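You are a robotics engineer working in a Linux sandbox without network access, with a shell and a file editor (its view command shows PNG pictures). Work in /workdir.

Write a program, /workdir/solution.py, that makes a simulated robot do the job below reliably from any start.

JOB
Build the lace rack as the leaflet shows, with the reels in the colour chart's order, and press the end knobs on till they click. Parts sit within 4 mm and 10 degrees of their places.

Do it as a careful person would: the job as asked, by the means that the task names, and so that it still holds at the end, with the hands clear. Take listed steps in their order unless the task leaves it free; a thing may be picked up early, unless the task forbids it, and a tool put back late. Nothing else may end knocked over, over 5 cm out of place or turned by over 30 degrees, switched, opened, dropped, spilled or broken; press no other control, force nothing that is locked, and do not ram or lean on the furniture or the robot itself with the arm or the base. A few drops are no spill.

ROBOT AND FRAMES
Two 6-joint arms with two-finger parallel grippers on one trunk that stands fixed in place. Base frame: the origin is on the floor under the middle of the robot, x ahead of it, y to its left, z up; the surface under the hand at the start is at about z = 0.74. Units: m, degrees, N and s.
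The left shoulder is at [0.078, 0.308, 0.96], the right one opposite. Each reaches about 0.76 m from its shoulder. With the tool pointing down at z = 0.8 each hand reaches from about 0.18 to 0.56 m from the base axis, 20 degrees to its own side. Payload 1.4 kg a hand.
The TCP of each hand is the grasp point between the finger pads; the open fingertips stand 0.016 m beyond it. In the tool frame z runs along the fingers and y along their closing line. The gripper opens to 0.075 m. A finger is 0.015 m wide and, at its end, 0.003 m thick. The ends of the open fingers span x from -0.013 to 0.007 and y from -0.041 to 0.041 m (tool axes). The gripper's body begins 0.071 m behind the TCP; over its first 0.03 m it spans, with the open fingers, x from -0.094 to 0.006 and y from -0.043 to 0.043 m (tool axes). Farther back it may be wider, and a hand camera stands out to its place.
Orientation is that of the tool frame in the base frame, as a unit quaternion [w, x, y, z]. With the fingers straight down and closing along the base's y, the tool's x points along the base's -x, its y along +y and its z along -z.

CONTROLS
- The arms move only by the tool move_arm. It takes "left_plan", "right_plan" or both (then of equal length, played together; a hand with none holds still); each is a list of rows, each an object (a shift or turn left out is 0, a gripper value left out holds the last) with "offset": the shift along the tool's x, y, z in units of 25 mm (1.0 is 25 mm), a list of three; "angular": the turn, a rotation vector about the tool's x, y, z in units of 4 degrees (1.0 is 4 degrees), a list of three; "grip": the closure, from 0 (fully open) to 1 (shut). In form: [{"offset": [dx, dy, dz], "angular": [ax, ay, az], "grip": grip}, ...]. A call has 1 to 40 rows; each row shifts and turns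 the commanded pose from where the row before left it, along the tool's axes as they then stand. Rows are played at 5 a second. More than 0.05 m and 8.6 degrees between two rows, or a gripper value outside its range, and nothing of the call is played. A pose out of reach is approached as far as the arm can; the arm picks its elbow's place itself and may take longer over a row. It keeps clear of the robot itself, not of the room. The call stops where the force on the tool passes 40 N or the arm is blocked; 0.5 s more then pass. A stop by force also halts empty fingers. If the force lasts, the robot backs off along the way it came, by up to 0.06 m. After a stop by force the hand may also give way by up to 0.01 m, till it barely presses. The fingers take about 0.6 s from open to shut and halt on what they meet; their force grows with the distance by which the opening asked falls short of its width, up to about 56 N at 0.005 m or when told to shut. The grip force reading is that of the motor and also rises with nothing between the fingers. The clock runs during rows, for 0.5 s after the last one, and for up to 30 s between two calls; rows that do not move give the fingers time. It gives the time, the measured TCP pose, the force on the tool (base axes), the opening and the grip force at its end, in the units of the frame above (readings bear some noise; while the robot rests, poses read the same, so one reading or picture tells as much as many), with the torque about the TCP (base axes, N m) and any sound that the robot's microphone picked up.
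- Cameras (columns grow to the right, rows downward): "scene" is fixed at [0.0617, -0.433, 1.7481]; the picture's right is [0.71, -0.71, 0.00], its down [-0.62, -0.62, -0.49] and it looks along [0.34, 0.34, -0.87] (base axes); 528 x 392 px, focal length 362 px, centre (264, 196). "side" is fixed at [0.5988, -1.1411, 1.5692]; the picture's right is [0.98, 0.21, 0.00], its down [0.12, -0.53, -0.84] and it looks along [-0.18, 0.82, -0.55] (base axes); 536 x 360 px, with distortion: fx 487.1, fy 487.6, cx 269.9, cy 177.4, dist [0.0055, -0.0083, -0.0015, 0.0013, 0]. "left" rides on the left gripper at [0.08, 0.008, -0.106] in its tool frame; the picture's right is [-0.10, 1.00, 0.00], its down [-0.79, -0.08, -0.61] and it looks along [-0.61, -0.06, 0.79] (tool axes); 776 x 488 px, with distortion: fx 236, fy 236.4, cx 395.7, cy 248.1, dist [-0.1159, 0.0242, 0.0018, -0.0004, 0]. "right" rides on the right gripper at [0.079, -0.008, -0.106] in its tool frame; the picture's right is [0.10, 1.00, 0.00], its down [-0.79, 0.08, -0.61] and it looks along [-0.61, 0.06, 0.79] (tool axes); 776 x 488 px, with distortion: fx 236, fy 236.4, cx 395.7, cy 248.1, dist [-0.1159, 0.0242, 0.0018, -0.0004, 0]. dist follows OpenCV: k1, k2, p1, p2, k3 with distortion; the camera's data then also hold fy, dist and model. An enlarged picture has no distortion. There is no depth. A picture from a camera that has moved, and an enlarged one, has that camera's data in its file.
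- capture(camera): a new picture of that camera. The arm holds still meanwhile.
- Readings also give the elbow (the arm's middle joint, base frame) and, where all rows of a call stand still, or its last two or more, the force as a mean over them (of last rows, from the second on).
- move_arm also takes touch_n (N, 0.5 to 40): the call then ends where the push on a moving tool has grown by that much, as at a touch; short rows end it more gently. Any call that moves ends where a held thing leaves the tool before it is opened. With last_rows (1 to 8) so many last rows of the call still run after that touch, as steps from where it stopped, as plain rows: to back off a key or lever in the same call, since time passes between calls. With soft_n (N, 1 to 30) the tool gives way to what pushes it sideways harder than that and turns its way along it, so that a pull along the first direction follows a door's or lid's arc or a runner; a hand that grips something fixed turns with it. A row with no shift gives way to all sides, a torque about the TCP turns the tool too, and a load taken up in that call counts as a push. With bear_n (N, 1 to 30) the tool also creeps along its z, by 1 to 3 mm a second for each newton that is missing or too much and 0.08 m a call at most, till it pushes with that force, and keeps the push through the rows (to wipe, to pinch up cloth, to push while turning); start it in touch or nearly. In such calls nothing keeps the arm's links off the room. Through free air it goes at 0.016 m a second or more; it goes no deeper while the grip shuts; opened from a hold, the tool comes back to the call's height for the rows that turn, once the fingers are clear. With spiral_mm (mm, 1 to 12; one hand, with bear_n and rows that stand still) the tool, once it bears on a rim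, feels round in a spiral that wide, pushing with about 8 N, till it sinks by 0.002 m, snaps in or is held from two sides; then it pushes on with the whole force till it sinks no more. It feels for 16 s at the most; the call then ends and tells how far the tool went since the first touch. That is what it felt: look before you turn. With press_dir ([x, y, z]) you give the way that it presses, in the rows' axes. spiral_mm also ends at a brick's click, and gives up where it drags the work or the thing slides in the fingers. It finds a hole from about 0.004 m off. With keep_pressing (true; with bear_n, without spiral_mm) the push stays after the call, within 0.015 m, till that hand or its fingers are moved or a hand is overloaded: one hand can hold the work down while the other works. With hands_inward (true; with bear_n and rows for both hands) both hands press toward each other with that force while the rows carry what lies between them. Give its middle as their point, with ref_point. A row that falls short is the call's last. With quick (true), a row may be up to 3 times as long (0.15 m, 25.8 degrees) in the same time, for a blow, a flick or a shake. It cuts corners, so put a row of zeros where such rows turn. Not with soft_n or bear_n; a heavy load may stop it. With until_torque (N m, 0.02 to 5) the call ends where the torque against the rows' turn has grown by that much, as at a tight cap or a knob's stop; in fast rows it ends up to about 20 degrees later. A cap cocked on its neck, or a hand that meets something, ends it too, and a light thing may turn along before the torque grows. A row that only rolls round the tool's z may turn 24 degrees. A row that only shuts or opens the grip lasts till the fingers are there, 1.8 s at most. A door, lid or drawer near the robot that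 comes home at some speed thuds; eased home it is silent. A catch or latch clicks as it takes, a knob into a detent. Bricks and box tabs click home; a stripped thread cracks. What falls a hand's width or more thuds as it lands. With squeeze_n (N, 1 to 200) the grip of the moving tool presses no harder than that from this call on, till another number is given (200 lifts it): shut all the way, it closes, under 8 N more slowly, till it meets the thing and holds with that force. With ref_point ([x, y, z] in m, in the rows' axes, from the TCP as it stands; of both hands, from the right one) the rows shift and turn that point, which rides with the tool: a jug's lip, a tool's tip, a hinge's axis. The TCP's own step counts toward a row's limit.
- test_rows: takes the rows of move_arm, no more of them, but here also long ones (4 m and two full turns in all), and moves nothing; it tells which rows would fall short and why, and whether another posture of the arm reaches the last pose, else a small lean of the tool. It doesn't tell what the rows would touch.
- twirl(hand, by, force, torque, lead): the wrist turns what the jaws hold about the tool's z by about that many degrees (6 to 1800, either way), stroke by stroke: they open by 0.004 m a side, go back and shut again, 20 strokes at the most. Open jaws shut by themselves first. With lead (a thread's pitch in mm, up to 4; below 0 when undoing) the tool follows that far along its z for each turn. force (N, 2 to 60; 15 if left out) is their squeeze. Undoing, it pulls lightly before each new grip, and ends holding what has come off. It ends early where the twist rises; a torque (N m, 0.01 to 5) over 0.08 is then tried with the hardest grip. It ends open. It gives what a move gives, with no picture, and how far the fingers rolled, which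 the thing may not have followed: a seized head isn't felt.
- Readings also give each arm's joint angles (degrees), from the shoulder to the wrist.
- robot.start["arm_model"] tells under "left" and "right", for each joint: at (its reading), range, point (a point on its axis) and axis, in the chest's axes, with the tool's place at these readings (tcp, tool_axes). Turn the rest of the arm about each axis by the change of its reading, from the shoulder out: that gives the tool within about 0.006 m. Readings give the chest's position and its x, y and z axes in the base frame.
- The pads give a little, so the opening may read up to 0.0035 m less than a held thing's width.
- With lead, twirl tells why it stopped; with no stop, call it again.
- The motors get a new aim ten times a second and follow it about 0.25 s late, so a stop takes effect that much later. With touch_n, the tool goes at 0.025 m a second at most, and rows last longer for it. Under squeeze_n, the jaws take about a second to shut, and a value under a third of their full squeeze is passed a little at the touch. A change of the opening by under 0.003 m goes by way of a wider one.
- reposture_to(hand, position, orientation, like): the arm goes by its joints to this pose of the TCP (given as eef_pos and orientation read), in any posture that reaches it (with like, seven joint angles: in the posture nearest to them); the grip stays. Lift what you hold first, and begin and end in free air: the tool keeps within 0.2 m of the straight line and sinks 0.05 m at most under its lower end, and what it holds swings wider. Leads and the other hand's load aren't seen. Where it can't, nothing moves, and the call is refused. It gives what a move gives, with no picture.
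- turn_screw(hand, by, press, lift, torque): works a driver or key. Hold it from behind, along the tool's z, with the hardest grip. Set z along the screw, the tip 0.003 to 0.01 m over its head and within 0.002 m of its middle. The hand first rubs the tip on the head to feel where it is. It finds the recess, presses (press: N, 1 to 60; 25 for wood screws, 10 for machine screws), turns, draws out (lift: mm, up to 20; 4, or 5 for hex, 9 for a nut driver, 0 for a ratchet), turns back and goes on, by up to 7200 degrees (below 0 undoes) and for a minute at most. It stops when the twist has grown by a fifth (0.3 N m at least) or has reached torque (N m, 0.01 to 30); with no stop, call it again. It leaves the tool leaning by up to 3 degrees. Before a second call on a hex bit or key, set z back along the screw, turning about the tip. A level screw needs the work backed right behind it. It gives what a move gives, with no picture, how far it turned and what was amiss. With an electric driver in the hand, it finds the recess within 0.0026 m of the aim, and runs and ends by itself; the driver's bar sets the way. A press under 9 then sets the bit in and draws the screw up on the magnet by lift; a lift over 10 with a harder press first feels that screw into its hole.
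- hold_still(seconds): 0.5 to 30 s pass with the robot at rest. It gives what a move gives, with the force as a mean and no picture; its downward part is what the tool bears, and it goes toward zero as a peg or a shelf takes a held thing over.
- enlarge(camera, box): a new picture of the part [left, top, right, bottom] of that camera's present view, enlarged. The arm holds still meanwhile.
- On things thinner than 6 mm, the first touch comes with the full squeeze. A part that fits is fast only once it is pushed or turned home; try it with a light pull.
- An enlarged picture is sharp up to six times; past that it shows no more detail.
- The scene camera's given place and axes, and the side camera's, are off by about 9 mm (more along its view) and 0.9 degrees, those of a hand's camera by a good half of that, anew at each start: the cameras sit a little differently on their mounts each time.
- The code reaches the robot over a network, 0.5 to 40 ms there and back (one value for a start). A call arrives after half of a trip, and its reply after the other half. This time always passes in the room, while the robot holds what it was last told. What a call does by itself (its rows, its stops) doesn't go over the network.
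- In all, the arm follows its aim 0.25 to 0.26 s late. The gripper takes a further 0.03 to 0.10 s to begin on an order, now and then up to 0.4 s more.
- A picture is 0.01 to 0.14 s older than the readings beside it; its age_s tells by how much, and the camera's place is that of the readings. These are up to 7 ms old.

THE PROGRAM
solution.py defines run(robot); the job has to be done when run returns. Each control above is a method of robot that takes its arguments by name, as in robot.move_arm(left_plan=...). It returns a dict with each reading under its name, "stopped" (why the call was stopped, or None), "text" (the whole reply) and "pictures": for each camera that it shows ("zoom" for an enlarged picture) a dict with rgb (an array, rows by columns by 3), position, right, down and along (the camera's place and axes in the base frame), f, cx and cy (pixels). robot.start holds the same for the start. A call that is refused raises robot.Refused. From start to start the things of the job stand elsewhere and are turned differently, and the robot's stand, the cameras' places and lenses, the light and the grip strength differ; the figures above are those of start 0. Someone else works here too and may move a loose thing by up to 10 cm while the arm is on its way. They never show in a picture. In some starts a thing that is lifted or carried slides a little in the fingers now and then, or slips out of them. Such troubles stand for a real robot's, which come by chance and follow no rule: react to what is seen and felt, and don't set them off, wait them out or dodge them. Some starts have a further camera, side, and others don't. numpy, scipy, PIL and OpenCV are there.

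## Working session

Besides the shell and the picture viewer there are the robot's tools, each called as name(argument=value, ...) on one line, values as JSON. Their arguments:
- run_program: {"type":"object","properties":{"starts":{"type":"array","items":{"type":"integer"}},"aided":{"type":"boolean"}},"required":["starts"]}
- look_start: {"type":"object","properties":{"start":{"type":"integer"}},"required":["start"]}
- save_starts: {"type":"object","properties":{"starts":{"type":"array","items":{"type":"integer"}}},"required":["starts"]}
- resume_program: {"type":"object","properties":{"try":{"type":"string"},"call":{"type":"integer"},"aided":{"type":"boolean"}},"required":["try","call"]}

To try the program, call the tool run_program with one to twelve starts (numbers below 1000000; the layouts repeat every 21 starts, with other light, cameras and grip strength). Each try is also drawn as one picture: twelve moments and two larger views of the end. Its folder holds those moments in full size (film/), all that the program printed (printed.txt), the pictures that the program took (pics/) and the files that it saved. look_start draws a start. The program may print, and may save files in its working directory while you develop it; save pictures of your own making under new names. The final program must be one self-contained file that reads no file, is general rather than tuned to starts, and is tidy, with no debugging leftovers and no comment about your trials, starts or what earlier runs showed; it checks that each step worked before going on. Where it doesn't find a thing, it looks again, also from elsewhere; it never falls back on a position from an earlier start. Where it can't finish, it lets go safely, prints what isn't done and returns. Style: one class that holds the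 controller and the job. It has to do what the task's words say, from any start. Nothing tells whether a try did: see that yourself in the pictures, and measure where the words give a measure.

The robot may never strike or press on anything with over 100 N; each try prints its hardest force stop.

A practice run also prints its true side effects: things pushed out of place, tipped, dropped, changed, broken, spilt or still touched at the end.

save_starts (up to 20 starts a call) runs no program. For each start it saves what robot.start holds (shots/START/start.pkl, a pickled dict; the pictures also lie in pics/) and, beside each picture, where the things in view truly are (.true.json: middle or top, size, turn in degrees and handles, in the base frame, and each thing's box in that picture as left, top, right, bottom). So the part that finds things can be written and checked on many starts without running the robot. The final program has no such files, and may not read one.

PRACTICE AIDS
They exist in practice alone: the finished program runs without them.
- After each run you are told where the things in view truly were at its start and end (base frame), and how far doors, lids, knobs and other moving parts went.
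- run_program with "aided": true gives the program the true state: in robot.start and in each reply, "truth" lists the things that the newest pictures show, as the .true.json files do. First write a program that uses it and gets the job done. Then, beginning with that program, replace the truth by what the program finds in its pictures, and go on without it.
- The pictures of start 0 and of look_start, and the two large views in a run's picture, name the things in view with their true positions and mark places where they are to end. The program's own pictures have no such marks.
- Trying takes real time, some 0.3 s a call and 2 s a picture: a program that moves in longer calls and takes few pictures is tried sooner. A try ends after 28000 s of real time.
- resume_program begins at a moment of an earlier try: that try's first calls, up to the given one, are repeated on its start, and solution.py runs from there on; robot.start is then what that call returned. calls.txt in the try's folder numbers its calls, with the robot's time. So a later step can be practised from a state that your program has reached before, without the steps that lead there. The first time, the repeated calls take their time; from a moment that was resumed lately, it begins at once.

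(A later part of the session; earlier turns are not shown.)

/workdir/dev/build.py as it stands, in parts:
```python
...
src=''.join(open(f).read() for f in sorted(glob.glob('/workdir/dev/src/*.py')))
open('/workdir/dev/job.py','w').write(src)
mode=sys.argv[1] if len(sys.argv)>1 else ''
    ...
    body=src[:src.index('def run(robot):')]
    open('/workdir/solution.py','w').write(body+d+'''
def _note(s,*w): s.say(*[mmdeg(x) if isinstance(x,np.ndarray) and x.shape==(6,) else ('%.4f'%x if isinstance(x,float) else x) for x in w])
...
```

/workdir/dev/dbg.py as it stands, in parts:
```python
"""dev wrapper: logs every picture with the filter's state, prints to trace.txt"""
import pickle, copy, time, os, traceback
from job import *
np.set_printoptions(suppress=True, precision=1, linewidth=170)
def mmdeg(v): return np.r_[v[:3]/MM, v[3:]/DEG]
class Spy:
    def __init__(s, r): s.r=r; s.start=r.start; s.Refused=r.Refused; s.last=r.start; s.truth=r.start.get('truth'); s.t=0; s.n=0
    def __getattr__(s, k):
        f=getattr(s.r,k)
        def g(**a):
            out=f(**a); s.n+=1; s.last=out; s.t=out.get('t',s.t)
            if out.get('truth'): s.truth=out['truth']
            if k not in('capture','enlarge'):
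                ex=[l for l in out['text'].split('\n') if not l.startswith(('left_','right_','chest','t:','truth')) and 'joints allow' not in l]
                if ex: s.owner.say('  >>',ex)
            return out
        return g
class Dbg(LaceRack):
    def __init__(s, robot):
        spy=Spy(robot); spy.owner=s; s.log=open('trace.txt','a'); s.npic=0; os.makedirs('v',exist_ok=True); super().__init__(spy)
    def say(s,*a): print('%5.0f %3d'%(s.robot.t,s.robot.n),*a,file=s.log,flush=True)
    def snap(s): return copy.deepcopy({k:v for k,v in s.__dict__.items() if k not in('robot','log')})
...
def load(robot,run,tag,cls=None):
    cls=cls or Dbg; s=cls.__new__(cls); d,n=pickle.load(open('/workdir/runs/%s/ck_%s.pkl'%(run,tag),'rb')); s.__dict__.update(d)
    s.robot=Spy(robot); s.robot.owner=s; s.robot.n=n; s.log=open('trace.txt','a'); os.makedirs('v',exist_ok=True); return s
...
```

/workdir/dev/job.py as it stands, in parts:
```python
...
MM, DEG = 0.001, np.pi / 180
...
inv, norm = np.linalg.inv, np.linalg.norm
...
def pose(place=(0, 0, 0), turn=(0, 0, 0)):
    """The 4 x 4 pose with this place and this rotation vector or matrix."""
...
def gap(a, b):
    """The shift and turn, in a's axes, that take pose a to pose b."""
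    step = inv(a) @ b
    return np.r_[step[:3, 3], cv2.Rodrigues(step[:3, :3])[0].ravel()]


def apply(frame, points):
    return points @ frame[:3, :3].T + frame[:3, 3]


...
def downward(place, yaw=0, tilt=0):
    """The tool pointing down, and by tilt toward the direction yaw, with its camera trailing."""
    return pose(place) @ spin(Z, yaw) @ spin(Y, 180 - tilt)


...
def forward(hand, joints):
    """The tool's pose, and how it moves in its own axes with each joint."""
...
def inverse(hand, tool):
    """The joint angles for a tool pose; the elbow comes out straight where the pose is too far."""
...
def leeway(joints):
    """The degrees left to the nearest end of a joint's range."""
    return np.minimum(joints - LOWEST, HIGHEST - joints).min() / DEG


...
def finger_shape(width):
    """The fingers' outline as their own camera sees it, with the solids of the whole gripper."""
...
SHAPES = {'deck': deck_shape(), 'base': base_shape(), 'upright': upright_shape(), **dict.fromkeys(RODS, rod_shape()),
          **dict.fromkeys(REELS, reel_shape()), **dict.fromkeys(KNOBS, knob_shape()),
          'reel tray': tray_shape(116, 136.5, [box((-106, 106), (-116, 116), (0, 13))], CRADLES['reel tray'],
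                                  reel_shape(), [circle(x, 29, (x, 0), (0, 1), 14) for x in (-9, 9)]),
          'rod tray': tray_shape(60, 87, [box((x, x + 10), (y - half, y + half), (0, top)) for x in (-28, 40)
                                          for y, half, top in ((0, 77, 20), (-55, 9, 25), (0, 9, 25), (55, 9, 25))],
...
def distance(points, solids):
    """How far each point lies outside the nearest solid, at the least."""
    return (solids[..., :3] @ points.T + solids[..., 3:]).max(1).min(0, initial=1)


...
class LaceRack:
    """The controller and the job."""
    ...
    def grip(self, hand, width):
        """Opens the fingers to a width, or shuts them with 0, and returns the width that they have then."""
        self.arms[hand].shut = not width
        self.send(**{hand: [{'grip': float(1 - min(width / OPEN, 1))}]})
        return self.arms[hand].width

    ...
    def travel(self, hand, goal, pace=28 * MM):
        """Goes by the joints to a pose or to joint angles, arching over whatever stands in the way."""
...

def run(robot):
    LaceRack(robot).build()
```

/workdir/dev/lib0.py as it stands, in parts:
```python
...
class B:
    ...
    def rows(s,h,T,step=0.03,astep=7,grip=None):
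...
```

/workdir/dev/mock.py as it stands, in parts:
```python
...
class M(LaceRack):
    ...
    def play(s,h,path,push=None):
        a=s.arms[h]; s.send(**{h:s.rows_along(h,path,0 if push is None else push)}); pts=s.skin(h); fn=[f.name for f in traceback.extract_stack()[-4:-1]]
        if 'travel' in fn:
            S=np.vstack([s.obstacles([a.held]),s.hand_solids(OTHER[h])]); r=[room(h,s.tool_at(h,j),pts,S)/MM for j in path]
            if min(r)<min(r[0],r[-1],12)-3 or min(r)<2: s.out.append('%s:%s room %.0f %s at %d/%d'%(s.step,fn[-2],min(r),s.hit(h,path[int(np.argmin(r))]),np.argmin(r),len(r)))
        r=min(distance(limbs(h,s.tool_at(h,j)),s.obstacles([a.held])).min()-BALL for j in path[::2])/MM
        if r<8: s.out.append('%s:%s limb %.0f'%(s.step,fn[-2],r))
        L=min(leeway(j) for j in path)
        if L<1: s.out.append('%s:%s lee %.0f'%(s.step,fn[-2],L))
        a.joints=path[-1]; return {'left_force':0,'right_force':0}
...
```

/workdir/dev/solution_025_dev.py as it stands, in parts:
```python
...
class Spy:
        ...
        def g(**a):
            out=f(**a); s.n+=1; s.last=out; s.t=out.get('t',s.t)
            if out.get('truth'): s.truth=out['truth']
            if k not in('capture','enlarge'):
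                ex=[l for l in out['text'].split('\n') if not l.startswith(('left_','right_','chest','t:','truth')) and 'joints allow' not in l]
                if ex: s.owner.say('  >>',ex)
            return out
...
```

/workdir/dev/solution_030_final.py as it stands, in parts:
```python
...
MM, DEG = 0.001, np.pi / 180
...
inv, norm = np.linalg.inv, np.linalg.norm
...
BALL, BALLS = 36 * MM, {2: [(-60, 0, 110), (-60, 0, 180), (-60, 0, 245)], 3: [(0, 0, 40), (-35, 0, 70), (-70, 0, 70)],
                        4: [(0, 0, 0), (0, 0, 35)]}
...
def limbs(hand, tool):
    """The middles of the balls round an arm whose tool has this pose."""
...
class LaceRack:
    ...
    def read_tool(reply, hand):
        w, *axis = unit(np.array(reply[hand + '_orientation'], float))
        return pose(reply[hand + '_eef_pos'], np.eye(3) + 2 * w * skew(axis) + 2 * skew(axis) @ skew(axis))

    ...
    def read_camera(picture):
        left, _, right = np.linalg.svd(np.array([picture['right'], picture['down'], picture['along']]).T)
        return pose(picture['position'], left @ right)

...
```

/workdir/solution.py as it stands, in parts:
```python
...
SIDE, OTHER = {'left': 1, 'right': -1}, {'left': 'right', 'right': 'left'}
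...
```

View /workdir/pics/m3.png

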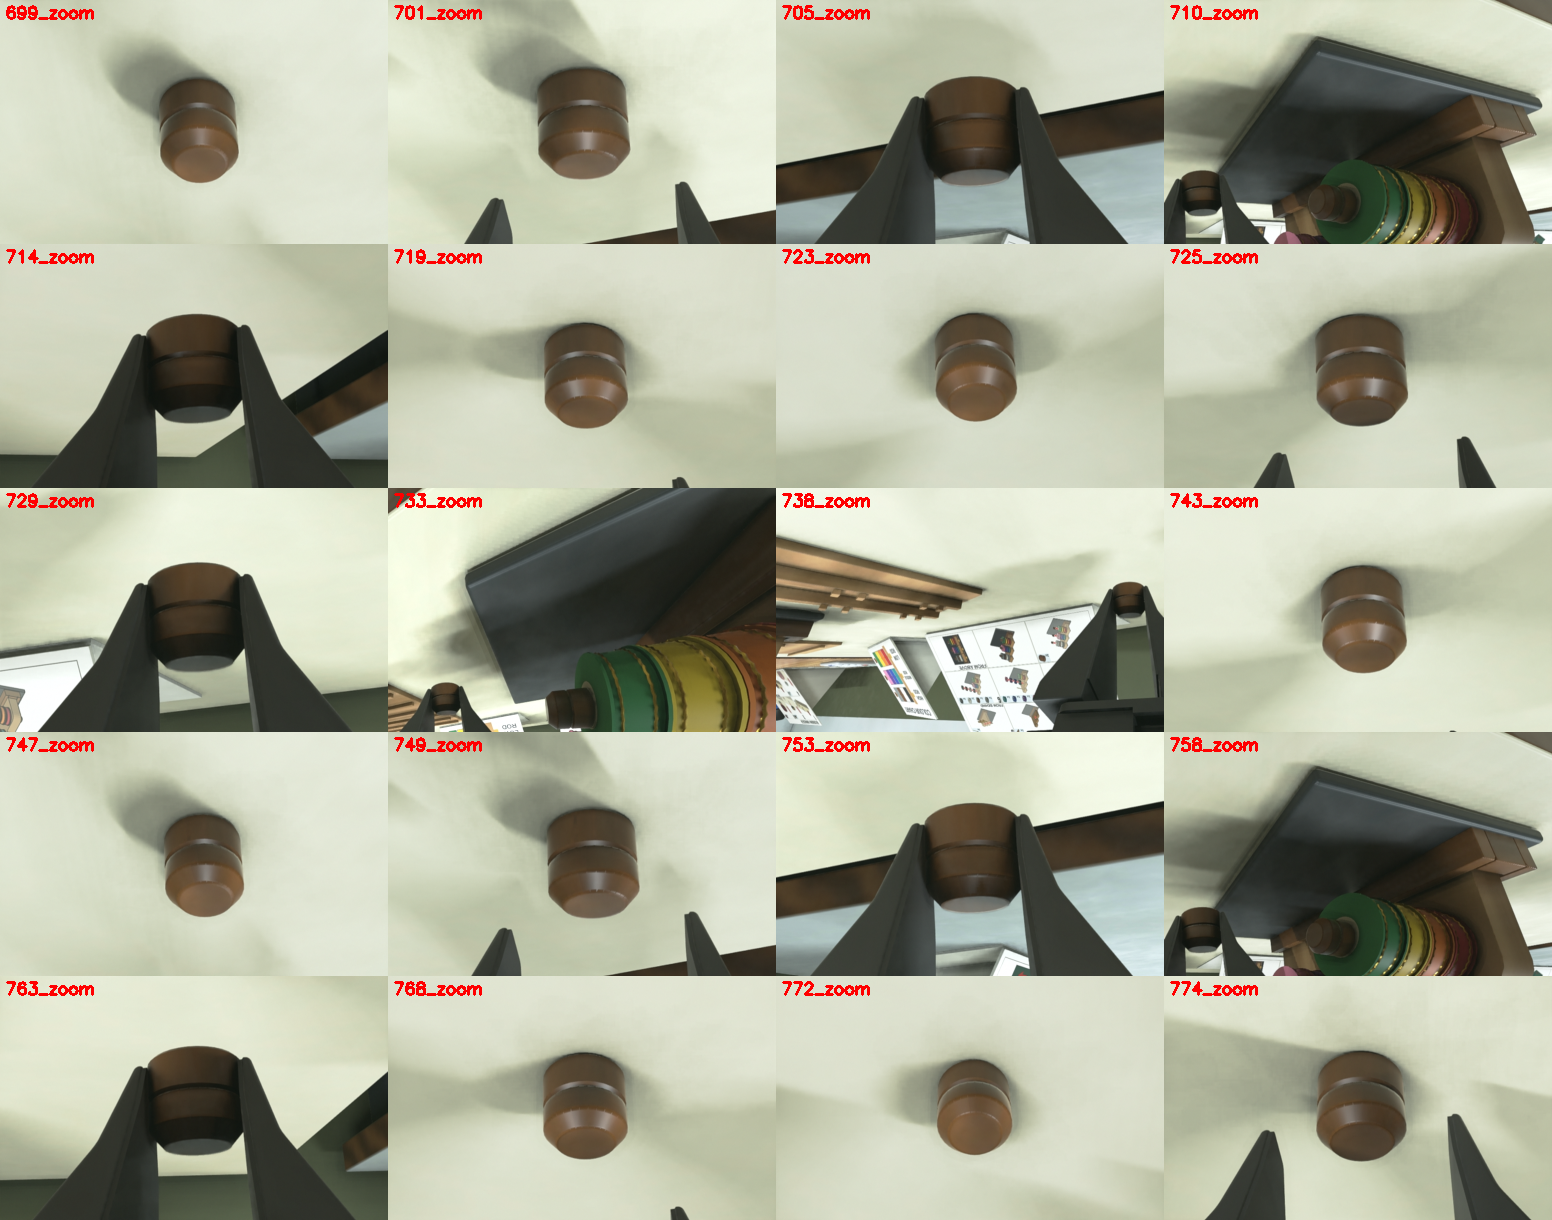

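```bash
cd /workdir; python3 - <<'EOF'
src=open('dev/job.py').read(); body=src[:src.index('def run(robot):')]
open('solution.py','w').write(body+'''
import pickle
def run(robot):
    s=LaceRack(robot); s.note=lambda *a:None; g=np.random.default_rng(1); out=[]; h='left'
    s.travel(h,downward((0.36,0.15,0.97),-20,10)); s.grip(h,0.022)
    pts=finger_shape(0.022).skin; start=s.arms[h].command
    while len(out)<420:
        T=downward((g.uniform(0.18,0.38),g.uniform(-0.16,0.5),g.uniform(0.755,0.83)),g.uniform(-180,180),g.choice([-35,0,35,35,-20,20]))
        J=inverse(h,T)
        if leeway(J)<6 or norm(gap(forward(h,J)[0],T))>1e-4: continue
        d=distance(apply(T,pts),SHAPES['deck'].solids).min()
        if not -0.004<d<0.05: continue
        J0=inverse(h,start); up=pose((0.06,0,0.1))@T; prev=start; rows=[]
        for goal in [forward(h,J0+(inverse(h,up)-J0)*k/4)[0] for k in(1,2,3,4)]+[T]:
            st=gap(prev,goal); prev=goal; rows.append({'offset':[float(v) for v in st[:3]/0.025],'angular':[float(v) for v in st[3:]/(4*DEG)]})
        try: t=robot.test_rows(left_plan=rows)['text']
        except robot.Refused as e: t='refused %s'%e
        out.append((T,J,d,t))
    pickle.dump(out,open('deck.pkl','wb')); print(out[0][3],out[1][3])
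''')
EOF
```

```text
(no output)
```

resume_program(try="030_start252", call=1)

```text
start 252: the program crashed; ended at 4 s after 0 calls; force stops 0; side effects: none; picture: runs/035_start252/film.png
truly, at the start (base frame, m): rack base middle [0.478, 0.057, 0.757], turned 29.0 degrees; stepped upright middle [0.452, 0.457, 0.824], turned -93.0 degrees; brass rod middle [0.445, 0.3, 0.764], turned 7.0 degrees; lace reel middle [0.572, -0.269, 0.776], turned 90.0 degrees; lace reel middle [0.573, -0.379, 0.776], turned 90.0 degrees; lace reel middle [0.392, -0.27, 0.776], turned 90.0 degrees; lace reel middle [0.393, -0.38, 0.776], turned 90.0 degrees; brass rod middle [0.501, 0.307, 0.764], turned -173.0 degrees; lace reel middle [0.392, -0.325, 0.776], turned 90.0 degrees; lace reel middle [0.482, -0.214, 0.776], turned 90.0 degrees; lace reel middle [0.482, -0.324, 0.776], turned 90.0 degrees; lace reel middle [0.483, -0.379, 0.776], turned 90.0 degrees; brass rod middle [0.554, 0.314, 0.764], turned 7.0 degrees; lace reel middle [0.392, -0.215, 0.776], turned 90.0 degrees; lace reel middle [0.572, -0.324, 0.776], turned 90.0 degrees; lace reel middle [0.482, -0.269, 0.776], turned 90.0 degrees
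truly, at the end (base frame, m): rack base middle [0.478, 0.057, 0.757], turned 29.0 degrees; stepped upright middle [0.452, 0.457, 0.824], turned -93.0 degrees; brass rod middle [0.445, 0.3, 0.764], turned 7.0 degrees; lace reel middle [0.572, -0.269, 0.776], turned 90.0 degrees; lace reel middle [0.573, -0.379, 0.776], turned 90.0 degrees; lace reel middle [0.392, -0.27, 0.776], turned 90.0 degrees; lace reel middle [0.393, -0.38, 0.776], turned 90.0 degrees; brass rod middle [0.501, 0.307, 0.764], turned -173.0 degrees; lace reel middle [0.392, -0.325, 0.776], turned 90.0 degrees; lace reel middle [0.482, -0.214, 0.776], turned 90.0 degrees; lace reel middle [0.482, -0.324, 0.776], turned 90.0 degrees; lace reel middle [0.483, -0.379, 0.776], turned 90.0 degrees; brass rod middle [0.554, 0.314, 0.764], turned 7.0 degrees; lace reel middle [0.392, -0.215, 0.776], turned 90.0 degrees; lace reel middle [0.572, -0.324, 0.776], turned 90.0 degrees; lace reel middle [0.482, -0.269, 0.776], turned 90.0 degrees
Traceback (most recent call last):
  File "solution.py", line 1985, in run
    s=LaceRack(robot); s.note=lambda *a:None; g=np.random.default_rng(1); out=[]; h='left'
  File "solution.py", line 680, in __init__
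    tool, picture = self.read_tool(robot.start, hand), robot.start['pictures'][hand]
                                                       ~~~~~~~~~~~~~~~~~~~~~~~^^^^^^
KeyError: 'left'
```

```bash
cd /workdir; python3 - <<'EOF'
t=open('solution.py').read()
t=t.replace("    s=LaceRack(robot); s.note","    robot.start={**robot.hold_still(seconds=0.5),'pictures':{h:robot.capture(camera=h)['pictures'][h] for h in SIDE}}\n    s=LaceRack(robot); s.note")
open('solution.py','w').write(t)
EOF
```

```text
(no output)
```

resume_program(try="030_start252", call=1)

```text
start 252: the program ran to its end; ended at 16 s after 425 calls; force stops 0; side effects: none; picture: runs/036_start252/film.png
truly, at the start (base frame, m): rack base middle [0.478, 0.057, 0.757], turned 29.0 degrees; stepped upright middle [0.452, 0.457, 0.824], turned -93.0 degrees; brass rod middle [0.445, 0.3, 0.764], turned 7.0 degrees; lace reel middle [0.572, -0.269, 0.776], turned 90.0 degrees; lace reel middle [0.573, -0.379, 0.776], turned 90.0 degrees; lace reel middle [0.392, -0.27, 0.776], turned 90.0 degrees; lace reel middle [0.393, -0.38, 0.776], turned 90.0 degrees; brass rod middle [0.501, 0.307, 0.764], turned -173.0 degrees; lace reel middle [0.392, -0.325, 0.776], turned 90.0 degrees; lace reel middle [0.482, -0.214, 0.776], turned 90.0 degrees; lace reel middle [0.482, -0.324, 0.776], turned 90.0 degrees; lace reel middle [0.483, -0.379, 0.776], turned 90.0 degrees; brass rod middle [0.554, 0.314, 0.764], turned 7.0 degrees; lace reel middle [0.392, -0.215, 0.776], turned 90.0 degrees; lace reel middle [0.572, -0.324, 0.776], turned 90.0 degrees; lace reel middle [0.482, -0.269, 0.776], turned 90.0 degrees
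truly, at the end (base frame, m): rack base middle [0.478, 0.057, 0.757], turned 29.0 degrees; stepped upright middle [0.452, 0.457, 0.824], turned -93.0 degrees; brass rod middle [0.445, 0.3, 0.764], turned 7.0 degrees; lace reel middle [0.572, -0.269, 0.776], turned 90.0 degrees; lace reel middle [0.573, -0.379, 0.776], turned 90.0 degrees; lace reel middle [0.392, -0.27, 0.776], turned 90.0 degrees; lace reel middle [0.393, -0.38, 0.776], turned 90.0 degrees; brass rod middle [0.501, 0.307, 0.764], turned -173.0 degrees; lace reel middle [0.392, -0.325, 0.776], turned 90.0 degrees; lace reel middle [0.482, -0.214, 0.776], turned 90.0 degrees; lace reel middle [0.482, -0.324, 0.776], turned 90.0 degrees; lace reel middle [0.483, -0.379, 0.776], turned 90.0 degrees; brass rod middle [0.554, 0.314, 0.764], turned 7.0 degrees; lace reel middle [0.392, -0.215, 0.776], turned 90.0 degrees; lace reel middle [0.572, -0.324, 0.776], turned 90.0 degrees; lace reel middle [0.482, -0.269, 0.776], turned 90.0 degrees
every row is in reach every row is in reach
```

```bash
cd /workdir; cp dev/solution_030_final.py solution.py; cd dev; python3 - <<'EOF'
import pickle,re,collections,json
from job import *
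np.set_printoptions(suppress=True,precision=3,linewidth=170)
out=pickle.load(open('/workdir/runs/036_start252/deck.pkl','rb'))
c=collections.Counter(re.sub(r'[-\d.]+','#',t)[:230] for *_,t in out)
for k,v in c.most_common(8): print(v,k)
sk=finger_shape(0.022).skin
for lo in range(-4,50,4):
    sel=[o for o in out if lo<=o[2]*1000<lo+4]; print(lo,len(sel),sum('every row' not in o[3] for o in sel))
for T,J,d,t in sorted(out,key=lambda o:-o[2]):
    if 'every row' not in t and d>0.004:
        p=sk[np.argmin(distance(apply(T,sk),SHAPES['deck'].solids))]
        print('%.0f'%(d*1000),T[:3,3],np.round(J/DEG),p/MM,'limb %.0f'%(1000*(distance(limbs('left',T),SHAPES['deck'].solids).min()-BALL)),t[:110])
st=pickle.load(open('/workdir/shots/0/start.pkl','rb')); h='left'
mount=inv(LaceRack.read_tool(st,h))@LaceRack.read_camera(st['pictures'][h])
for n in (602,626,710,733,758):
    T=LaceRack.read_camera(json.load(open('/workdir/runs/030_start252/pics/%d_zoom.json'%n)))@inv(mount)
    print(n,[round(1000*distance(apply(pose((0,0,z))@T,sk),SHAPES['deck'].solids).min()) for z in(0,-0.02,-0.04)])
EOF
```

```text
358 every row is in reach
27 left hand would fall short: row # (row #: the arm would meet the robot's body; short by # m and # degrees; no clear posture reaches the last pose from here; it does with the tool turned by [#, #, #] degrees about the base axes)
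15 left hand would fall short: row # (row #: joint # at its end (# is at the shoulder); short by # m and # degrees; another posture of the arm reaches the last pose)
6 left hand would fall short: row #, # (row #: the arm would meet the other arm; short by # m and # degrees; another posture of the arm reaches the last pose)
4 left hand would fall short: row # (row #: the arm would meet the other arm; short by # m and # degrees; another posture of the arm reaches the last pose)
4 left hand would fall short: row #, # (row #: the arm would meet the other arm; short by # m and # degrees; no clear posture reaches the last pose from here; it does with the tool turned by [#, #, #] degrees about the base axes)
3 left hand would fall short: row #, # (row #: joint # at its end (# is at the shoulder); short by # m and # degrees; another posture of the arm reaches the last pose)
2 left hand would fall short: row #, #, # (row #: joint # at its end (# is at the shoulder); short by # m and # degrees; another posture of the arm reaches the last pose)
-4 25 14
0 21 11
4 28 6
8 41 3
12 39 4
16 36 2
20 28 3
24 31 3
28 33 3
32 27 1
36 40 5
40 28 5
44 27 1
48 16 1
49 [ 0.302 -0.152  0.761] [-57.  69.  47.  64.  -0. -87.] [  94.   20. -120.] limb 136 left hand would fall short: row 4, 5 (row 4: the arm would meet the other arm; short by 0.014 m and 2.0 degree
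44 [ 0.3   -0.137  0.787] [-57.  72.  34.  73.  -0. -53.] [ 94. -20. -92.] limb 147 left hand would fall short: row 4, 5 (row 4: the arm would meet the other arm; short by 0.008 m and 0.0 degree
44 [ 0.265 -0.025  0.778] [-49.  61.  67.  69.  11. -34.] [ 94. -20. -92.] limb 143 left hand would fall short: row 3, 4 (row 3: joint 4 at its end (1 is at the shoulder); short by 0.032 m and 5
43 [ 0.217 -0.036  0.796] [-54.  52.  78.  64.  14. -42.] [  6. -14.  16.] limb 105 left hand would fall short: row 4 (row 4: joint 4 at its end (1 is at the shoulder); short by 0.026 m and 4.0 
43 [ 0.238 -0.13   0.809] [-64.  60.  53.  67.  -0. -39.] [ 66. -20. -92.] limb 81 left hand would fall short: row 5 (row 5: the arm would meet the other arm; short by 0.099 m and 0.0 degrees; 
43 [0.231 0.041 0.768] [-44.  60.  80.  71.  18. -27.] [ 94. -20. -92.] limb 143 left hand would fall short: row 4 (row 4: joint 4 at its end (1 is at the shoulder); short by 0.04 m and 12.0 
41 [0.221 0.172 0.819] [-46.  40. 107.  68.  -7.  10.] [  6. -14.  16.] limb 84 left hand would fall short: row 4 (row 4: joint 4 at its end (1 is at the shoulder); short by 0.007 m and 7.0 
38 [ 0.278 -0.139  0.76 ] [-67.  71.  43.  66.   0.  48.] [-94. -43. -71.] limb 63 left hand would fall short: row 4, 5 (row 4: the arm would meet the other arm; short by 0.07 m and 20.0 degree
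38 [ 0.323 -0.144  0.774] [-61.  68.  44.  67. -20. -89.] [  94.   20. -120.] limb 112 left hand would fall short: row 4, 5 (row 4: the arm would meet the other arm; short by 0.03 m and 5.0 degrees
37 [ 0.216 -0.012  0.803] [-57.  53.  75.  71.   7. -21.] [  6. -14.  16.] limb 89 left hand would fall short: row 3, 4 (row 3: joint 4 at its end (1 is at the shoulder); short by 0.005 m and 1
37 [ 0.311 -0.056  0.804] [-67.  57.  66.  66. -18.  63.] [ -94.  -43. -101.] limb 51 left hand would fall short: row 4, 5 (row 4: the arm would meet the other arm; short by 0.03 m and 13.0 degree
36 [ 0.264 -0.09   0.802] [-61.  56.  63.  61.  -0. -18.] [ 94. -20. -92.] limb 99 left hand would fall short: row 5 (row 5: the arm would meet the other arm; short by 0.107 m and 0.0 degrees; 
35 [ 0.281 -0.13   0.759] [-58.  58.  69.  53.  -0. -98.] [  94.   20. -120.] limb 117 left hand would fall short: row 4, 5 (row 4: the arm would meet the other arm; short by 0.006 m and 1.0 degree
31 [ 0.338 -0.146  0.758] [-64.  61.  66.  39. -32. -64.] [  94.   20. -120.] limb 79 left hand would fall short: row 4, 5 (row 4: the arm would meet the other arm; short by 0.041 m and 5.0 degree
29 [ 0.245 -0.045  0.756] [-68.  68.  58.  73.  -9.  26.] [ -94.  -43. -101.] limb 38 left hand would fall short: row 3, 4, 5 (row 3: joint 4 at its end (1 is at the shoulder); short by 0.008 m an
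28 [0.208 0.12  0.795] [-41.  47. 100.  67.  10. -15.] [  6. -14.  16.] limb 113 left hand would fall short: row 4 (row 4: joint 4 at its end (1 is at the shoulder); short by 0.012 m and 5.0 
27 [ 0.206 -0.013  0.797] [-60.  54.  75.  70.   6. -18.] [  6. -14.  16.] limb 74 left hand would fall short: row 4 (row 4: joint 4 at its end (1 is at the shoulder); short by 0.044 m and 8.0 
27 [ 0.319 -0.12   0.796] [-60.  52.  71.  43. -15. -48.] [  94.  -20. -120.] limb 106 left hand would fall short: row 5 (row 5: the arm would meet the other arm; short by 0.087 m and 0.0 degrees; 
26 [0.206 0.125 0.813] [-44.  45.  99.  71.   6.  -8.] [  6. -14.  16.] limb 101 left hand would fall short: row 4 (row 4: joint 4 at its end (1 is at the shoulder); short by 0.02 m and 11.0 
24 [0.203 0.052 0.778] [-51.  58.  82.  73.  11. -17.] [  6. -14.  16.] limb 102 left hand would fall short: row 3, 4 (row 3: joint 4 at its end (1 is at the shoulder); short by 0.003 m and 1
23 [0.201 0.123 0.798] [-40.  45. 104.  65.  12. -17.] [  6. -14.  16.] limb 110 left hand would fall short: row 4 (row 4: joint 4 at its end (1 is at the shoulder); short by 0.006 m and 3.0 
22 [ 0.187 -0.075  0.765] [-55.  66.  68.  68.  29. -51.] [ 6.    11.    -2.222] limb 101 left hand would fall short: row 4 (row 4: joint 4 at its end (1 is at the shoulder); short by 0.065 m and 13.0
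18 [ 0.196 -0.017  0.786] [-53.  61.  72.  75.  21. -34.] [  6. -14.  16.] limb 108 left hand would fall short: row 3, 4, 5 (row 3: joint 4 at its end (1 is at the shoulder); short by 0.027 m an
18 [0.198 0.481 0.816] [56. 45. 99. 72.  3. -5.] [ 6. 14. 16.] limb 83 left hand would fall short: row 4 (row 4: joint 4 at its end (1 is at the shoulder); short by 0.056 m and 16.0
16 [0.18  0.486 0.828] [ 51.  41. 101.  72.  -6.   9.] [  6. -11.  16.] limb 69 left hand would fall short: row 4 (row 4: joint 4 at its end (1 is at the shoulder); short by 0.083 m and 19.0
15 [ 0.205 -0.026  0.764] [-61.  60.  72.  67.   7. -19.] [ 66. -20. -92.] limb 73 left hand would fall short: row 4 (row 4: joint 4 at its end (1 is at the shoulder); short by 0.027 m and 4.0 
13 [ 0.262 -0.085  0.757] [-67.  54.  77.  49.   0.  57.] [-94. -43. -71.] limb 41 left hand would fall short: row 4 (row 4: the arm would meet the other arm; short by 0.016 m and 6.0 degrees; 
12 [ 0.211 -0.155  0.781] [-65.  52.  76.  45.  35.  79.] [-60.714 -33.468 -47.778] limb 46 left hand would fall short: row 4, 5 (row 4: the arm would meet the other arm; short by 0.023 m and 8.0 degree
11 [0.192 0.436 0.819] [ 39.  38. 111.  66.  -6.   8.] [ 6. 14. 16.] limb 91 left hand would fall short: row 4 (row 4: joint 4 at its end (1 is at the shoulder); short by 0.023 m and 6.0 
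9 [ 0.202 -0.026  0.776] [-67.  60.  68.  72.  -0.   0.] [  6. -43. -71.] limb 39 left hand would fall short: row 4 (row 4: joint 4 at its end (1 is at the shoulder); short by 0.05 m and 12.0 
8 [ 0.184 -0.008  0.808] [-51.  51.  86.  67.  25. -43.] [  6. -14.  16.] limb 98 left hand would fall short: row 4 (row 4: joint 4 at its end (1 is at the shoulder); short by 0.037 m and 9.0 
7 [ 0.288 -0.086  0.755] [-71.  64.  64.  60. -18.  66.] [ -94.  -43. -101.] limb 18 left hand would fall short: row 4, 5 (row 4: the arm would meet the other arm; short by 0.066 m and 25.0 degre
6 [ 0.205 -0.025  0.785] [-68.  59.  68.  73.  -3.   9.] [  6. -43. -71.] limb 27 left hand would fall short: row 4 (row 4: joint 4 at its end (1 is at the shoulder); short by 0.048 m and 14.0
6 [0.236 0.148 0.798] [-51.  11. 139.  30.   0.  69.] [-75.357 -36.234 -56.889] limb 35 left hand would fall short: row 5 (row 5: the arm would meet the robot's body; short by 0.01 m and 0.0 degrees
6 [ 0.219 -0.091  0.785] [-66.  40.  96.  36.  18.  63.] [-75.357 -36.234 -56.889] limb 29 left hand would fall short: row 5 (row 5: the arm would meet the robot's body; short by 0.007 m and 0.0 degree
5 [ 0.313 -0.017  0.796] [-58.  28. 117.  10. -25. -43.] [  94.  -20. -120.] limb 63 left hand would fall short: row 5 (row 5: the arm would meet the robot's body; short by 0.006 m and 0.0 degree
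4 [0.29  0.196 0.781] [-26.   9. 146.   8. -10. -30.] [  94.  -20. -120.] limb 78 left hand would fall short: row 5 (row 5: the arm would meet the robot's body; short by 0.006 m and 0.0 degree
602 [136, 136, 136]
626 [9, 9, 9]
710 [10, 5, 5]
733 [5, 5, 5]
758 [10, 7, 7]
```

```bash
cd /workdir/runs; for d in 024_* 025_*; do s=${d#*start}; echo "$d L$((s%21)): $(grep -E 'knob to|PICK .*knob' $d/trace.txt | sed -E 's/^ *[0-9]+ +[0-9]+ //; s/PICK //; s/ knob//; s/knob to/->/; s/([0-9]\.[0-9]{2})[0-9]+/\1/g' | tr '\n' ';' | tr -s ' ')"; done | cut -c1-330; cat ../dev/mock.py
```

```text
024_start168 L0: first left 1.41;-> [320. -90.] 1.21;first right 1.80;second left 0.87;-> [320. -90.] 0.95;second right 1.74;third left 0.85;-> [320. -90.] 0.69;third right 1.80;
024_start169 L1: first left 1.42;-> [275. -45.] 1.18;first right 1.80;second left 1.38;-> [275. -45.] 0.54;second right 1.80;third left 1.41;-> [275. -45.] 1.10;third right 1.80;
024_start170 L2: 
024_start171 L3: first left 1.41;-> [275. -60.] 0.99;first right 1.80;second left 0.91;-> [275. -60.] 1.19;second right 1.80;third left 1.43;-> [275. -45.] 1.06;third right 1.80;
024_start174 L6: first left 1.41;-> [270. -45.] 1.22;first right 1.80;second left 1.42;-> [270. -45.] 0.67;second right 1.80;third left 1.41;-> [270. -45.] 1.21;third right 1.79;
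024_start177 L9: second left 1.42;-> [395. 135.] 1.29;first left 1.41;-> [ 290. -120.] 0.99;first right 1.80;second right 1.17;third left 1.42;-> [ 290. -120.] 1.00;third right 1.80;
024_start179 L11: second left 0.98;-> [260. 135.] 0.91;first left 1.32;-> [275. -90.] 0.75;first right 1.81;second left 1.40;-> [275. -90.] 1.17;second right 1.80;third left 0.95;-> [350. 165.] 0.51;third right 0.60;
024_start180 L12: first left 1.42;-> [345. 165.] 1.11;first right 1.66;second left 1.41;-> [330. 150.] 0.87;second right 1.05;third left 1.41;-> [ 315. -105.] 1.15;third right 1.80;
024_start181 L13: third left 0.99;third left 0.99;-> [260. 210.] 1.24;first left 1.43;-> [290. -75.] 0.96;first right 1.79;second left 0.94;-> [ 260. -105.] 0.65;second right 1.80;third left 1.33;-> [290. -75.] 0.95;third right 1.80;
024_start182 L14: first left 1.42;-> [260. -45.] 1.38;first right 1.79;second left 1.40;second left 1.42;-> [260. -45.] 1.40;second right 1.79;third left 1.42;-> [260. -45.] 0.86;third right 1.80;
024_start185 L17: 
024_start187 L19: first right 1.64;second left 0.97;-> [ 290. -120.] 0.86;second right 1.83;third left 0.74;-> [ 290. -120.] 0.45;third right 1.83;
025_start191 L2: first right 1.37;-> [ 290. -120.] 0.90;first right 1.79;second left 1.40;-> [ 290. -120.] 0.86;second right 1.80;third left 1.41;-> [ 290. -120.] 1.37;third right 1.80;
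025_start193 L4: first left 1.42;-> [270. -60.] 0.93;first right 1.80;second left 1.43;-> [270. -60.] 0.83;second right 1.80;third left 1.41;-> [270. -60.] 0.68;third right 1.81;
025_start194 L5: first left 1.41;-> [265. -45.] 1.30;first right 1.81;second left 1.41;-> [265. -45.] 1.33;second right 1.81;third left 1.41;-> [265. -45.] 1.33;third right 1.81;
025_start196 L7: first left 1.42;-> [ 275. -135.] 1.00;first right 1.80;second left 1.42;-> [ 275. -135.] 1.05;second right 1.80;second right 1.78;third left 0.97;-> [ 290. -135.] 0.71;third right 1.80;
025_start197 L8: first left 1.43;-> [260. 120.] 0.47;first left 1.43;-> [ 305. -135.] 1.44;first right 1.79;second left 1.40;-> [ 290. -120.] 0.75;second right 1.80;third left 1.43;-> [ 305. -135.] 1.14;third right 1.79;
025_start198 L9: second left 1.42;-> [365. 150.] 1.01;first left 1.41;-> [ 290. -120.] 0.99;first right 1.80;second right 0.64;third left 1.42;-> [ 290. -120.] 1.17;third right 1.80;
025_start199 L10: first left 1.41;-> [ 275. -120.] 0.98;first right 1.81;second right 1.69;third right 1.79;
025_start200 L11: second left 0.98;-> [260. 135.] 0.66;first left 1.33;-> [290. -90.] 0.78;first right 1.81;second left 1.41;-> [290. -90.] 0.98;second right 1.80;third left 0.96;-> [350. 165.] 0.41;third right 0.82;
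025_start204 L15: third left 1.43;-> [355. -90.] 1.02;first left 1.41;-> [295. -90.] 1.00;first right 1.80;second left 1.41;-> [295. -90.] 1.20;second right 1.80;third right 1.80;
025_start205 L16: first left 1.41;-> [265. -45.] 1.01;first right 1.80;second left 1.41;second left 1.42;-> [265. -45.] 1.31;second right 1.81;third left 1.41;-> [265. -45.] 1.26;third right 1.80;
025_start206 L17: first left 1.42;-> [290. -90.] 1.18;first right 1.81;second left 1.41;-> [275. -90.] 1.31;second right 1.83;third left 0.94;-> [305. -90.] 0.71;third right 1.50;third right 1.77;
025_start207 L18: first left 1.41;-> [400. 135.] 0.77;first right 1.59;second left 1.41;-> [ 280. -120.] 0.74;second right 1.81;third left 1.42;-> [ 295. -120.] 1.03;third right 1.81;
from dbg import *
import sys
from scipy.spatial.transform import Rotation as Ro
class M(LaceRack):
    def send(s,**plans):
        for h,rows in plans.items():
            a=s.arms[h]; s.t+=0.2*len(rows)+0.5
            if 'grip' in rows[0]: a.width=OPEN*(1-rows[0]['grip']) or s.expect
        s.heard+='snap'; return {'left_force':0,'right_force':0}
    def play(s,h,path,push=None):
        a=s.arms[h]; s.send(**{h:s.rows_along(h,path,0 if push is None else push)}); pts=s.skin(h); fn=[f.name for f in traceback.extract_stack()[-4:-1]]
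        if 'travel' in fn:
            S=np.vstack([s.obstacles([a.held]),s.hand_solids(OTHER[h])]); r=[room(h,s.tool_at(h,j),pts,S)/MM for j in path]
            if min(r)<min(r[0],r[-1],12)-3 or min(r)<2: s.out.append('%s:%s room %.0f %s at %d/%d'%(s.step,fn[-2],min(r),s.hit(h,path[int(np.argmin(r))]),np.argmin(r),len(r)))
        r=min(distance(limbs(h,s.tool_at(h,j)),s.obstacles([a.held])).min()-BALL for j in path[::2])/MM
        if r<8: s.out.append('%s:%s limb %.0f'%(s.step,fn[-2],r))
        L=min(leeway(j) for j in path)
        if L<1: s.out.append('%s:%s lee %.0f'%(s.step,fn[-2],L))
        a.joints=path[-1]; return {'left_force':0,'right_force':0}
    def hit(s,h,j):
        P=apply(s.tool_at(h,j),s.skin(h)); d={n:distance(P,moved(SHAPES[n].solids,s.where(n))).min() for n in s.known if n!=s.arms[h].held}; d['hand']=distance(P,s.hand_solids(OTHER[h])).min(); d['table']=P[:,2].min()-TABLE; return min(d,key=d.get)
    def best_hold(s,h,n,o,frame=None):
        r=super().best_hold(h,n,o,frame)
        if r[0]<0.6 and n not in KNOBS:
            T=s.where(n)@r[1]; j=s.joints_for(h,T); s.out.append('%s %s %s room %.0f %s'%(n,(j/DEG).round(),(s.joints_for(h,pose(.05*Z)@T)/DEG).round(),room(h,T,finger_shape(opening(r[2])).skin,s.obstacles([n]))/MM,T[:3,2]*10))
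        return r
    def take(s,h,n,g,w): s.expect=w; super().take(h,n,g,w)
    def take_head(s,*a): s.expect=.019; super().take_head(*a)
    def picture(s,*a): return None
    def measure(s,*a): return True
    def check_lie(s,*a): pass
    def head_shows_at_tip(s,*a): pass
    def true(s,n): pass
    def check_colour(s,*a): pass
    def straighten(s): s.put('upright','base',pose((SLOT,0,PLATE))@spin(Y,2.9),spread(1,1)); s.expect=0; super().straighten()
    def note(s,*w):
        if w[0]=='STEP': s.step=w[1][4:]
        if w[0] in('PICK','ease','knob to','later') and w[-1]<0.7: s.out.append('%s:%s %.2f'%(s.step,w[0],w[-1]))
        if w[0]=='TROUBLE': s.out.append('TROUBLE %s %s'%(w[1],[f.name for f in traceback.extract_tb(w[1].__traceback__)]))
        if w[0]=='knob to': s.out.append('k%d,%d'%tuple(w[1]))
    def survey(s):
        for h in SIDE: s.park(h)
        s.edge={0:.23,5:.25,12:.285,4:.235,6:.235,15:.235}.get(s.st,.2); T=truth_of(s.st); c=np.mean([T[k][:3,3] for k in REELS],0); T['reel tray']=pose((*c[:2],TABLE))@spin(Z,heading(T['red'])); T['rod tray']=T[RODS[1]]@pose((-.004,0,-.024))
        for n in T: s.put(n,None,T[n],spread(1,1))
        for k,p in zip(KNOBS,KN.get(s.st,[None]*3)):
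            while p is None or (s.st not in KN and distance(np.array([[p[0]*MM,p[1]*MM,.743]]),s.solids())[0]<.04): p=s.rng.uniform((230,-150),(640,580))
            s.put(k,None,pose((p[0]*MM,p[1]*MM,TABLE))@rests(k)[0],spread(1,1))
KN={0:[[318,279],[622,377],[200,-60]],1:[[254,490],[498,320],[566,351]],2:[[265,151],[263,99],[265,427]],4:[[525,272],[361,479],[302,399]],5:[[410,274],[422,401],[328,336]],6:[[334,335],[401,420],[446,321]],7:[[385,302],[349,476],[556,81]],8:[[304,64],[279,409],[310,478]],9:[[467,238],[358,103],[432,461]],10:[[355,160],[285,143],[320,-152]],11:[[253,333],[191,52],[181,353]],12:[[352,131],[482,302],[410,378]],13:[[260,545],[188,306],[200,129]],14:[[273,611],[292,377],[303,441]],15:[[313,273],[331,337],[353,49]],16:[[367,348],[371,451],[419,386]],17:[[304,203],[320,288],[193,288]],18:[[390,107],[447,144],[318,419]],19:[[371,150],[612,61],[584,383]]}
for st in eval(sys.argv[1]):
    s=M(SimpleNamespace(last={},start=pickle.load(open('/workdir/shots/%d/start.pkl'%st,'rb')))); s.st=st; s.t=0; s.out=[]; s.rng=np.random.default_rng(st); t0=time.time(); s.build()
    print(st,'t %.0f cpu %.0f'%(s.t,time.time()-t0),'; '.join(dict.fromkeys(s.out)),flush=True)
```

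```bash
cd /workdir; cat > solution.py <<'EOF'
import numpy as np
from scipy.spatial.transform import Rotation as R
def run(robot):
    r=robot.start; ax=np.array([-0.358,-0.934,0]); up=np.array([0,0,1.]); side=np.cross(up,ax); A=np.array([ax,side,up]); p0={h:np.array(r[h+'_eef_pos']) for h in('left','right')}
    def go(v,tag,h='right',ang=None,grip=None):
        nonlocal r
        w,x,y,z=r[h+'_orientation']; Q=R.from_quat([x,y,z,w]).inv(); row={'offset':[float(k)/2 for k in Q.apply(v)/0.025]}
        if ang is not None: row['angular']=[float(k)/8 for k in Q.apply(ang)]
        if grip is not None: row['grip']=grip
        r=robot.move_arm(**{h+'_plan':[row]*2+[{}]*3})
        print(tag,*['%s %s F %s'%(k[0],(A@(np.array(r[k+'_eef_pos'])-p0[k])*1000).round(1),(A@np.array(r.get(k+'_mean force',r[k+'_force']))).round(1)) for k in p0],r['stopped'],[l for l in r['text'].split('\n') if 'heard' in l])
    go(ax*0.012,'relax'); go(-ax*0.015,'relax left','left')
    for name,d in(('up',up),('side',side)):
        for k in(1,1,1,-3,-1,-1,-1,3): go(d*0.010*k,name+str(k))
    for k in(1,1,1,1): go(-ax*0.008,'left back','left')
    robot.capture(camera='right')
EOF
```

```text
(no output)
```

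resume_program(try="030_start248", call=654)

```text
start 248: the program ran to its end; ended at 948 s after 23 calls; force stops 0; side effects: lr knob0 is still touched; lr rod2 is still touched; picture: runs/037_start248/film.png
truly, at the start (base frame, m): rack base middle [0.308, 0.006, 0.757], turned 174.0 degrees; stepped upright middle [0.402, 0.48, 0.824], turned -109.0 degrees; brass rod middle [0.41, 0.267, 0.764], turned -15.0 degrees; lace reel middle [0.474, -0.3, 0.776], turned 90.0 degrees; lace reel middle [0.466, -0.41, 0.776], turned 90.0 degrees; lace reel middle [0.294, -0.287, 0.776], turned 92.0 degrees; lace reel middle [0.286, -0.396, 0.776], turned 90.0 degrees; brass rod middle [0.464, 0.253, 0.764], turned 165.0 degrees; lace reel middle [0.29, -0.342, 0.776], turned 90.0 degrees; lace reel middle [0.388, -0.239, 0.776], turned 90.0 degrees; lace reel middle [0.38, -0.348, 0.776], turned 90.0 degrees; lace reel middle [0.376, -0.403, 0.776], turned 90.0 degrees; brass rod middle [0.516, 0.24, 0.764], turned -15.0 degrees; lace reel middle [0.299, -0.232, 0.776], turned 90.0 degrees; lace reel middle [0.47, -0.355, 0.776], turned 90.0 degrees; lace reel middle [0.384, -0.294, 0.776], turned 90.0 degrees
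truly, at the end (base frame, m): rack base middle [0.398, 0.011, 0.757], turned -111.0 degrees; stepped upright middle [0.415, 0.057, 0.836], turned -111.0 degrees; brass rod middle [0.333, 0.053, 0.819], turned -16.0 degrees; lace reel middle [0.335, 0.061, 0.818], turned 65.0 degrees; lace reel middle [0.329, 0.044, 0.818], turned 6.0 degrees; lace reel middle [0.322, 0.027, 0.818], turned -12.0 degrees; lace reel middle [0.316, 0.01, 0.817], turned -19.0 degrees; brass rod middle [0.404, 0.026, 0.854], turned -16.0 degrees; lace reel middle [0.407, 0.034, 0.853], turned -20.0 degrees; lace reel middle [0.4, 0.017, 0.853], turned -20.0 degrees; lace reel middle [0.394, 0.0, 0.852], turned -19.0 degrees; lace reel middle [0.387, -0.017, 0.852], turned 66.0 degrees; brass rod middle [0.473, 0.002, 0.89], turned -18.0 degrees; lace reel middle [0.476, 0.009, 0.889], turned -21.0 degrees; lace reel middle [0.47, -0.008, 0.889], turned -21.0 degrees; lace reel middle [0.463, -0.025, 0.888], turned -21.0 degrees
relax l [ 0.8 -0.2 -0.2] F [-1.8 -4.2  1.1] r [1.6 0.2 0.1] F [-0.8  3.8 -1.3] None []
relax left l [-1.9  0.   0. ] F [ 4.2 -7.2  0.7] r [ 1.4 -0.4  0.7] F [-0.9  2.3 -1.5] None []
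up1 l [-1.4 -0.4  0.2] F [ 3.5 -4.7  0.2] r [ 2.  -1.1  2.4] F [-1.7  2.8 -6.6] None []
up1 l [-1.  -1.   0.9] F [ 3.  -4.7 -0.2] r [ 3.  -2.4  7.3] F [-2.   0.7 -8.4] None []
up1 l [-0.1 -2.6  2.7] F [ 2.9 -4.8  0.6] r [ 4.8 -4.4 14.2] F [-3.4  1.6 -9.4] None []
up-3 l [-2.6 -0.4 -1.1] F [ 3.  -4.5 -0.4] r [-0.1 -1.5  6.2] F [0.5 0.6 1.1] None []
up-1 l [-5.4  0.1 -1.6] F [ 1.9 -4.7  0.6] r [-3.1  0.3  3.4] F [ 1.  -0.6  2.6] None []
up-1 l [-5.7  0.1 -1.4] F [ 2.2 -5.   0.4] r [-4.1  1.1  1.2] F [ 5.3 -2.1  6.5] None []
up-1 l [-5.7  0.2 -1.3] F [ 2.  -4.6  0.1] r [-4.5  1.7 -0.7] F [10.1 -3.4  9.7] None []
up3 l [-5.  -0.4 -1.2] F [ 1.8 -3.8  0.4] r [-2.9  0.3  3.3] F [ 1.   1.4 -5.3] None []
side1 l [-5.  -0.3 -1.2] F [ 1.7 -3.8 -0.2] r [-2.1  1.9  4.1] F [ 3.6 -6.3 -1.5] None []
side1 l [-6.  -0.  -1.8] F [ 1.7 -4.  -0.2] r [-2.3  4.4  4.1] F [ 4.  -8.8 -1.5] None []
side1 l [-5.9  0.1 -1.9] F [ 1.9 -4.  -0.2] r [-2.2  6.6  3.9] F [  4.9 -10.6  -0.3] None []
side-3 l [-5.6 -0.1 -1.7] F [ 1.3 -3.4  0.3] r [-3.6  1.5  3.7] F [-1.1  5.8 -2.2] None []
side-1 l [-5.2 -0.4 -1.4] F [ 1.2 -3.2  0.2] r [-3.3 -1.4  3.9] F [-1.5  6.4 -2.9] None []
side-1 l [-4.4 -0.2 -1.2] F [ 1.4 -3.1  0.3] r [-3.  -3.7  4.8] F [-1.3  7.3 -2.6] None []
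side-1 l [-4.3  0.1 -0.9] F [ 1.  -2.6 -0. ] r [-3.  -6.2  5.6] F [-1.6  8.7 -3.9] None []
side3 l [-6.2  0.3 -1.5] F [ 0.9 -3.9 -0.3] r [-3.8 -0.6  4.5] F [ 4.9 -6.8 -0.3] None []
left back l [-8.5 -0.  -1.8] F [ 4.3 -6.2  0.1] r [-4.  -0.9  4.6] F [ 3.9 -6.1  0. ] None []
left back l [-10.1   0.4  -1.8] F [ 6.6 -5.7 -0.3] r [-4.1 -0.9  4.8] F [ 3.7 -5.9  0.2] None []
left back l [-11.1   0.5  -2.2] F [ 9.3 -6.4 -0.8] r [-4.5 -1.3  5.4] F [ 2.5 -5.4 -0.3] None []
left back l [-13.5   0.5  -2.1] F [10.2 -4.4 -1.5] r [-5.8 -0.8  6.3] F [ 1.6 -5.  -0.3] None []
```

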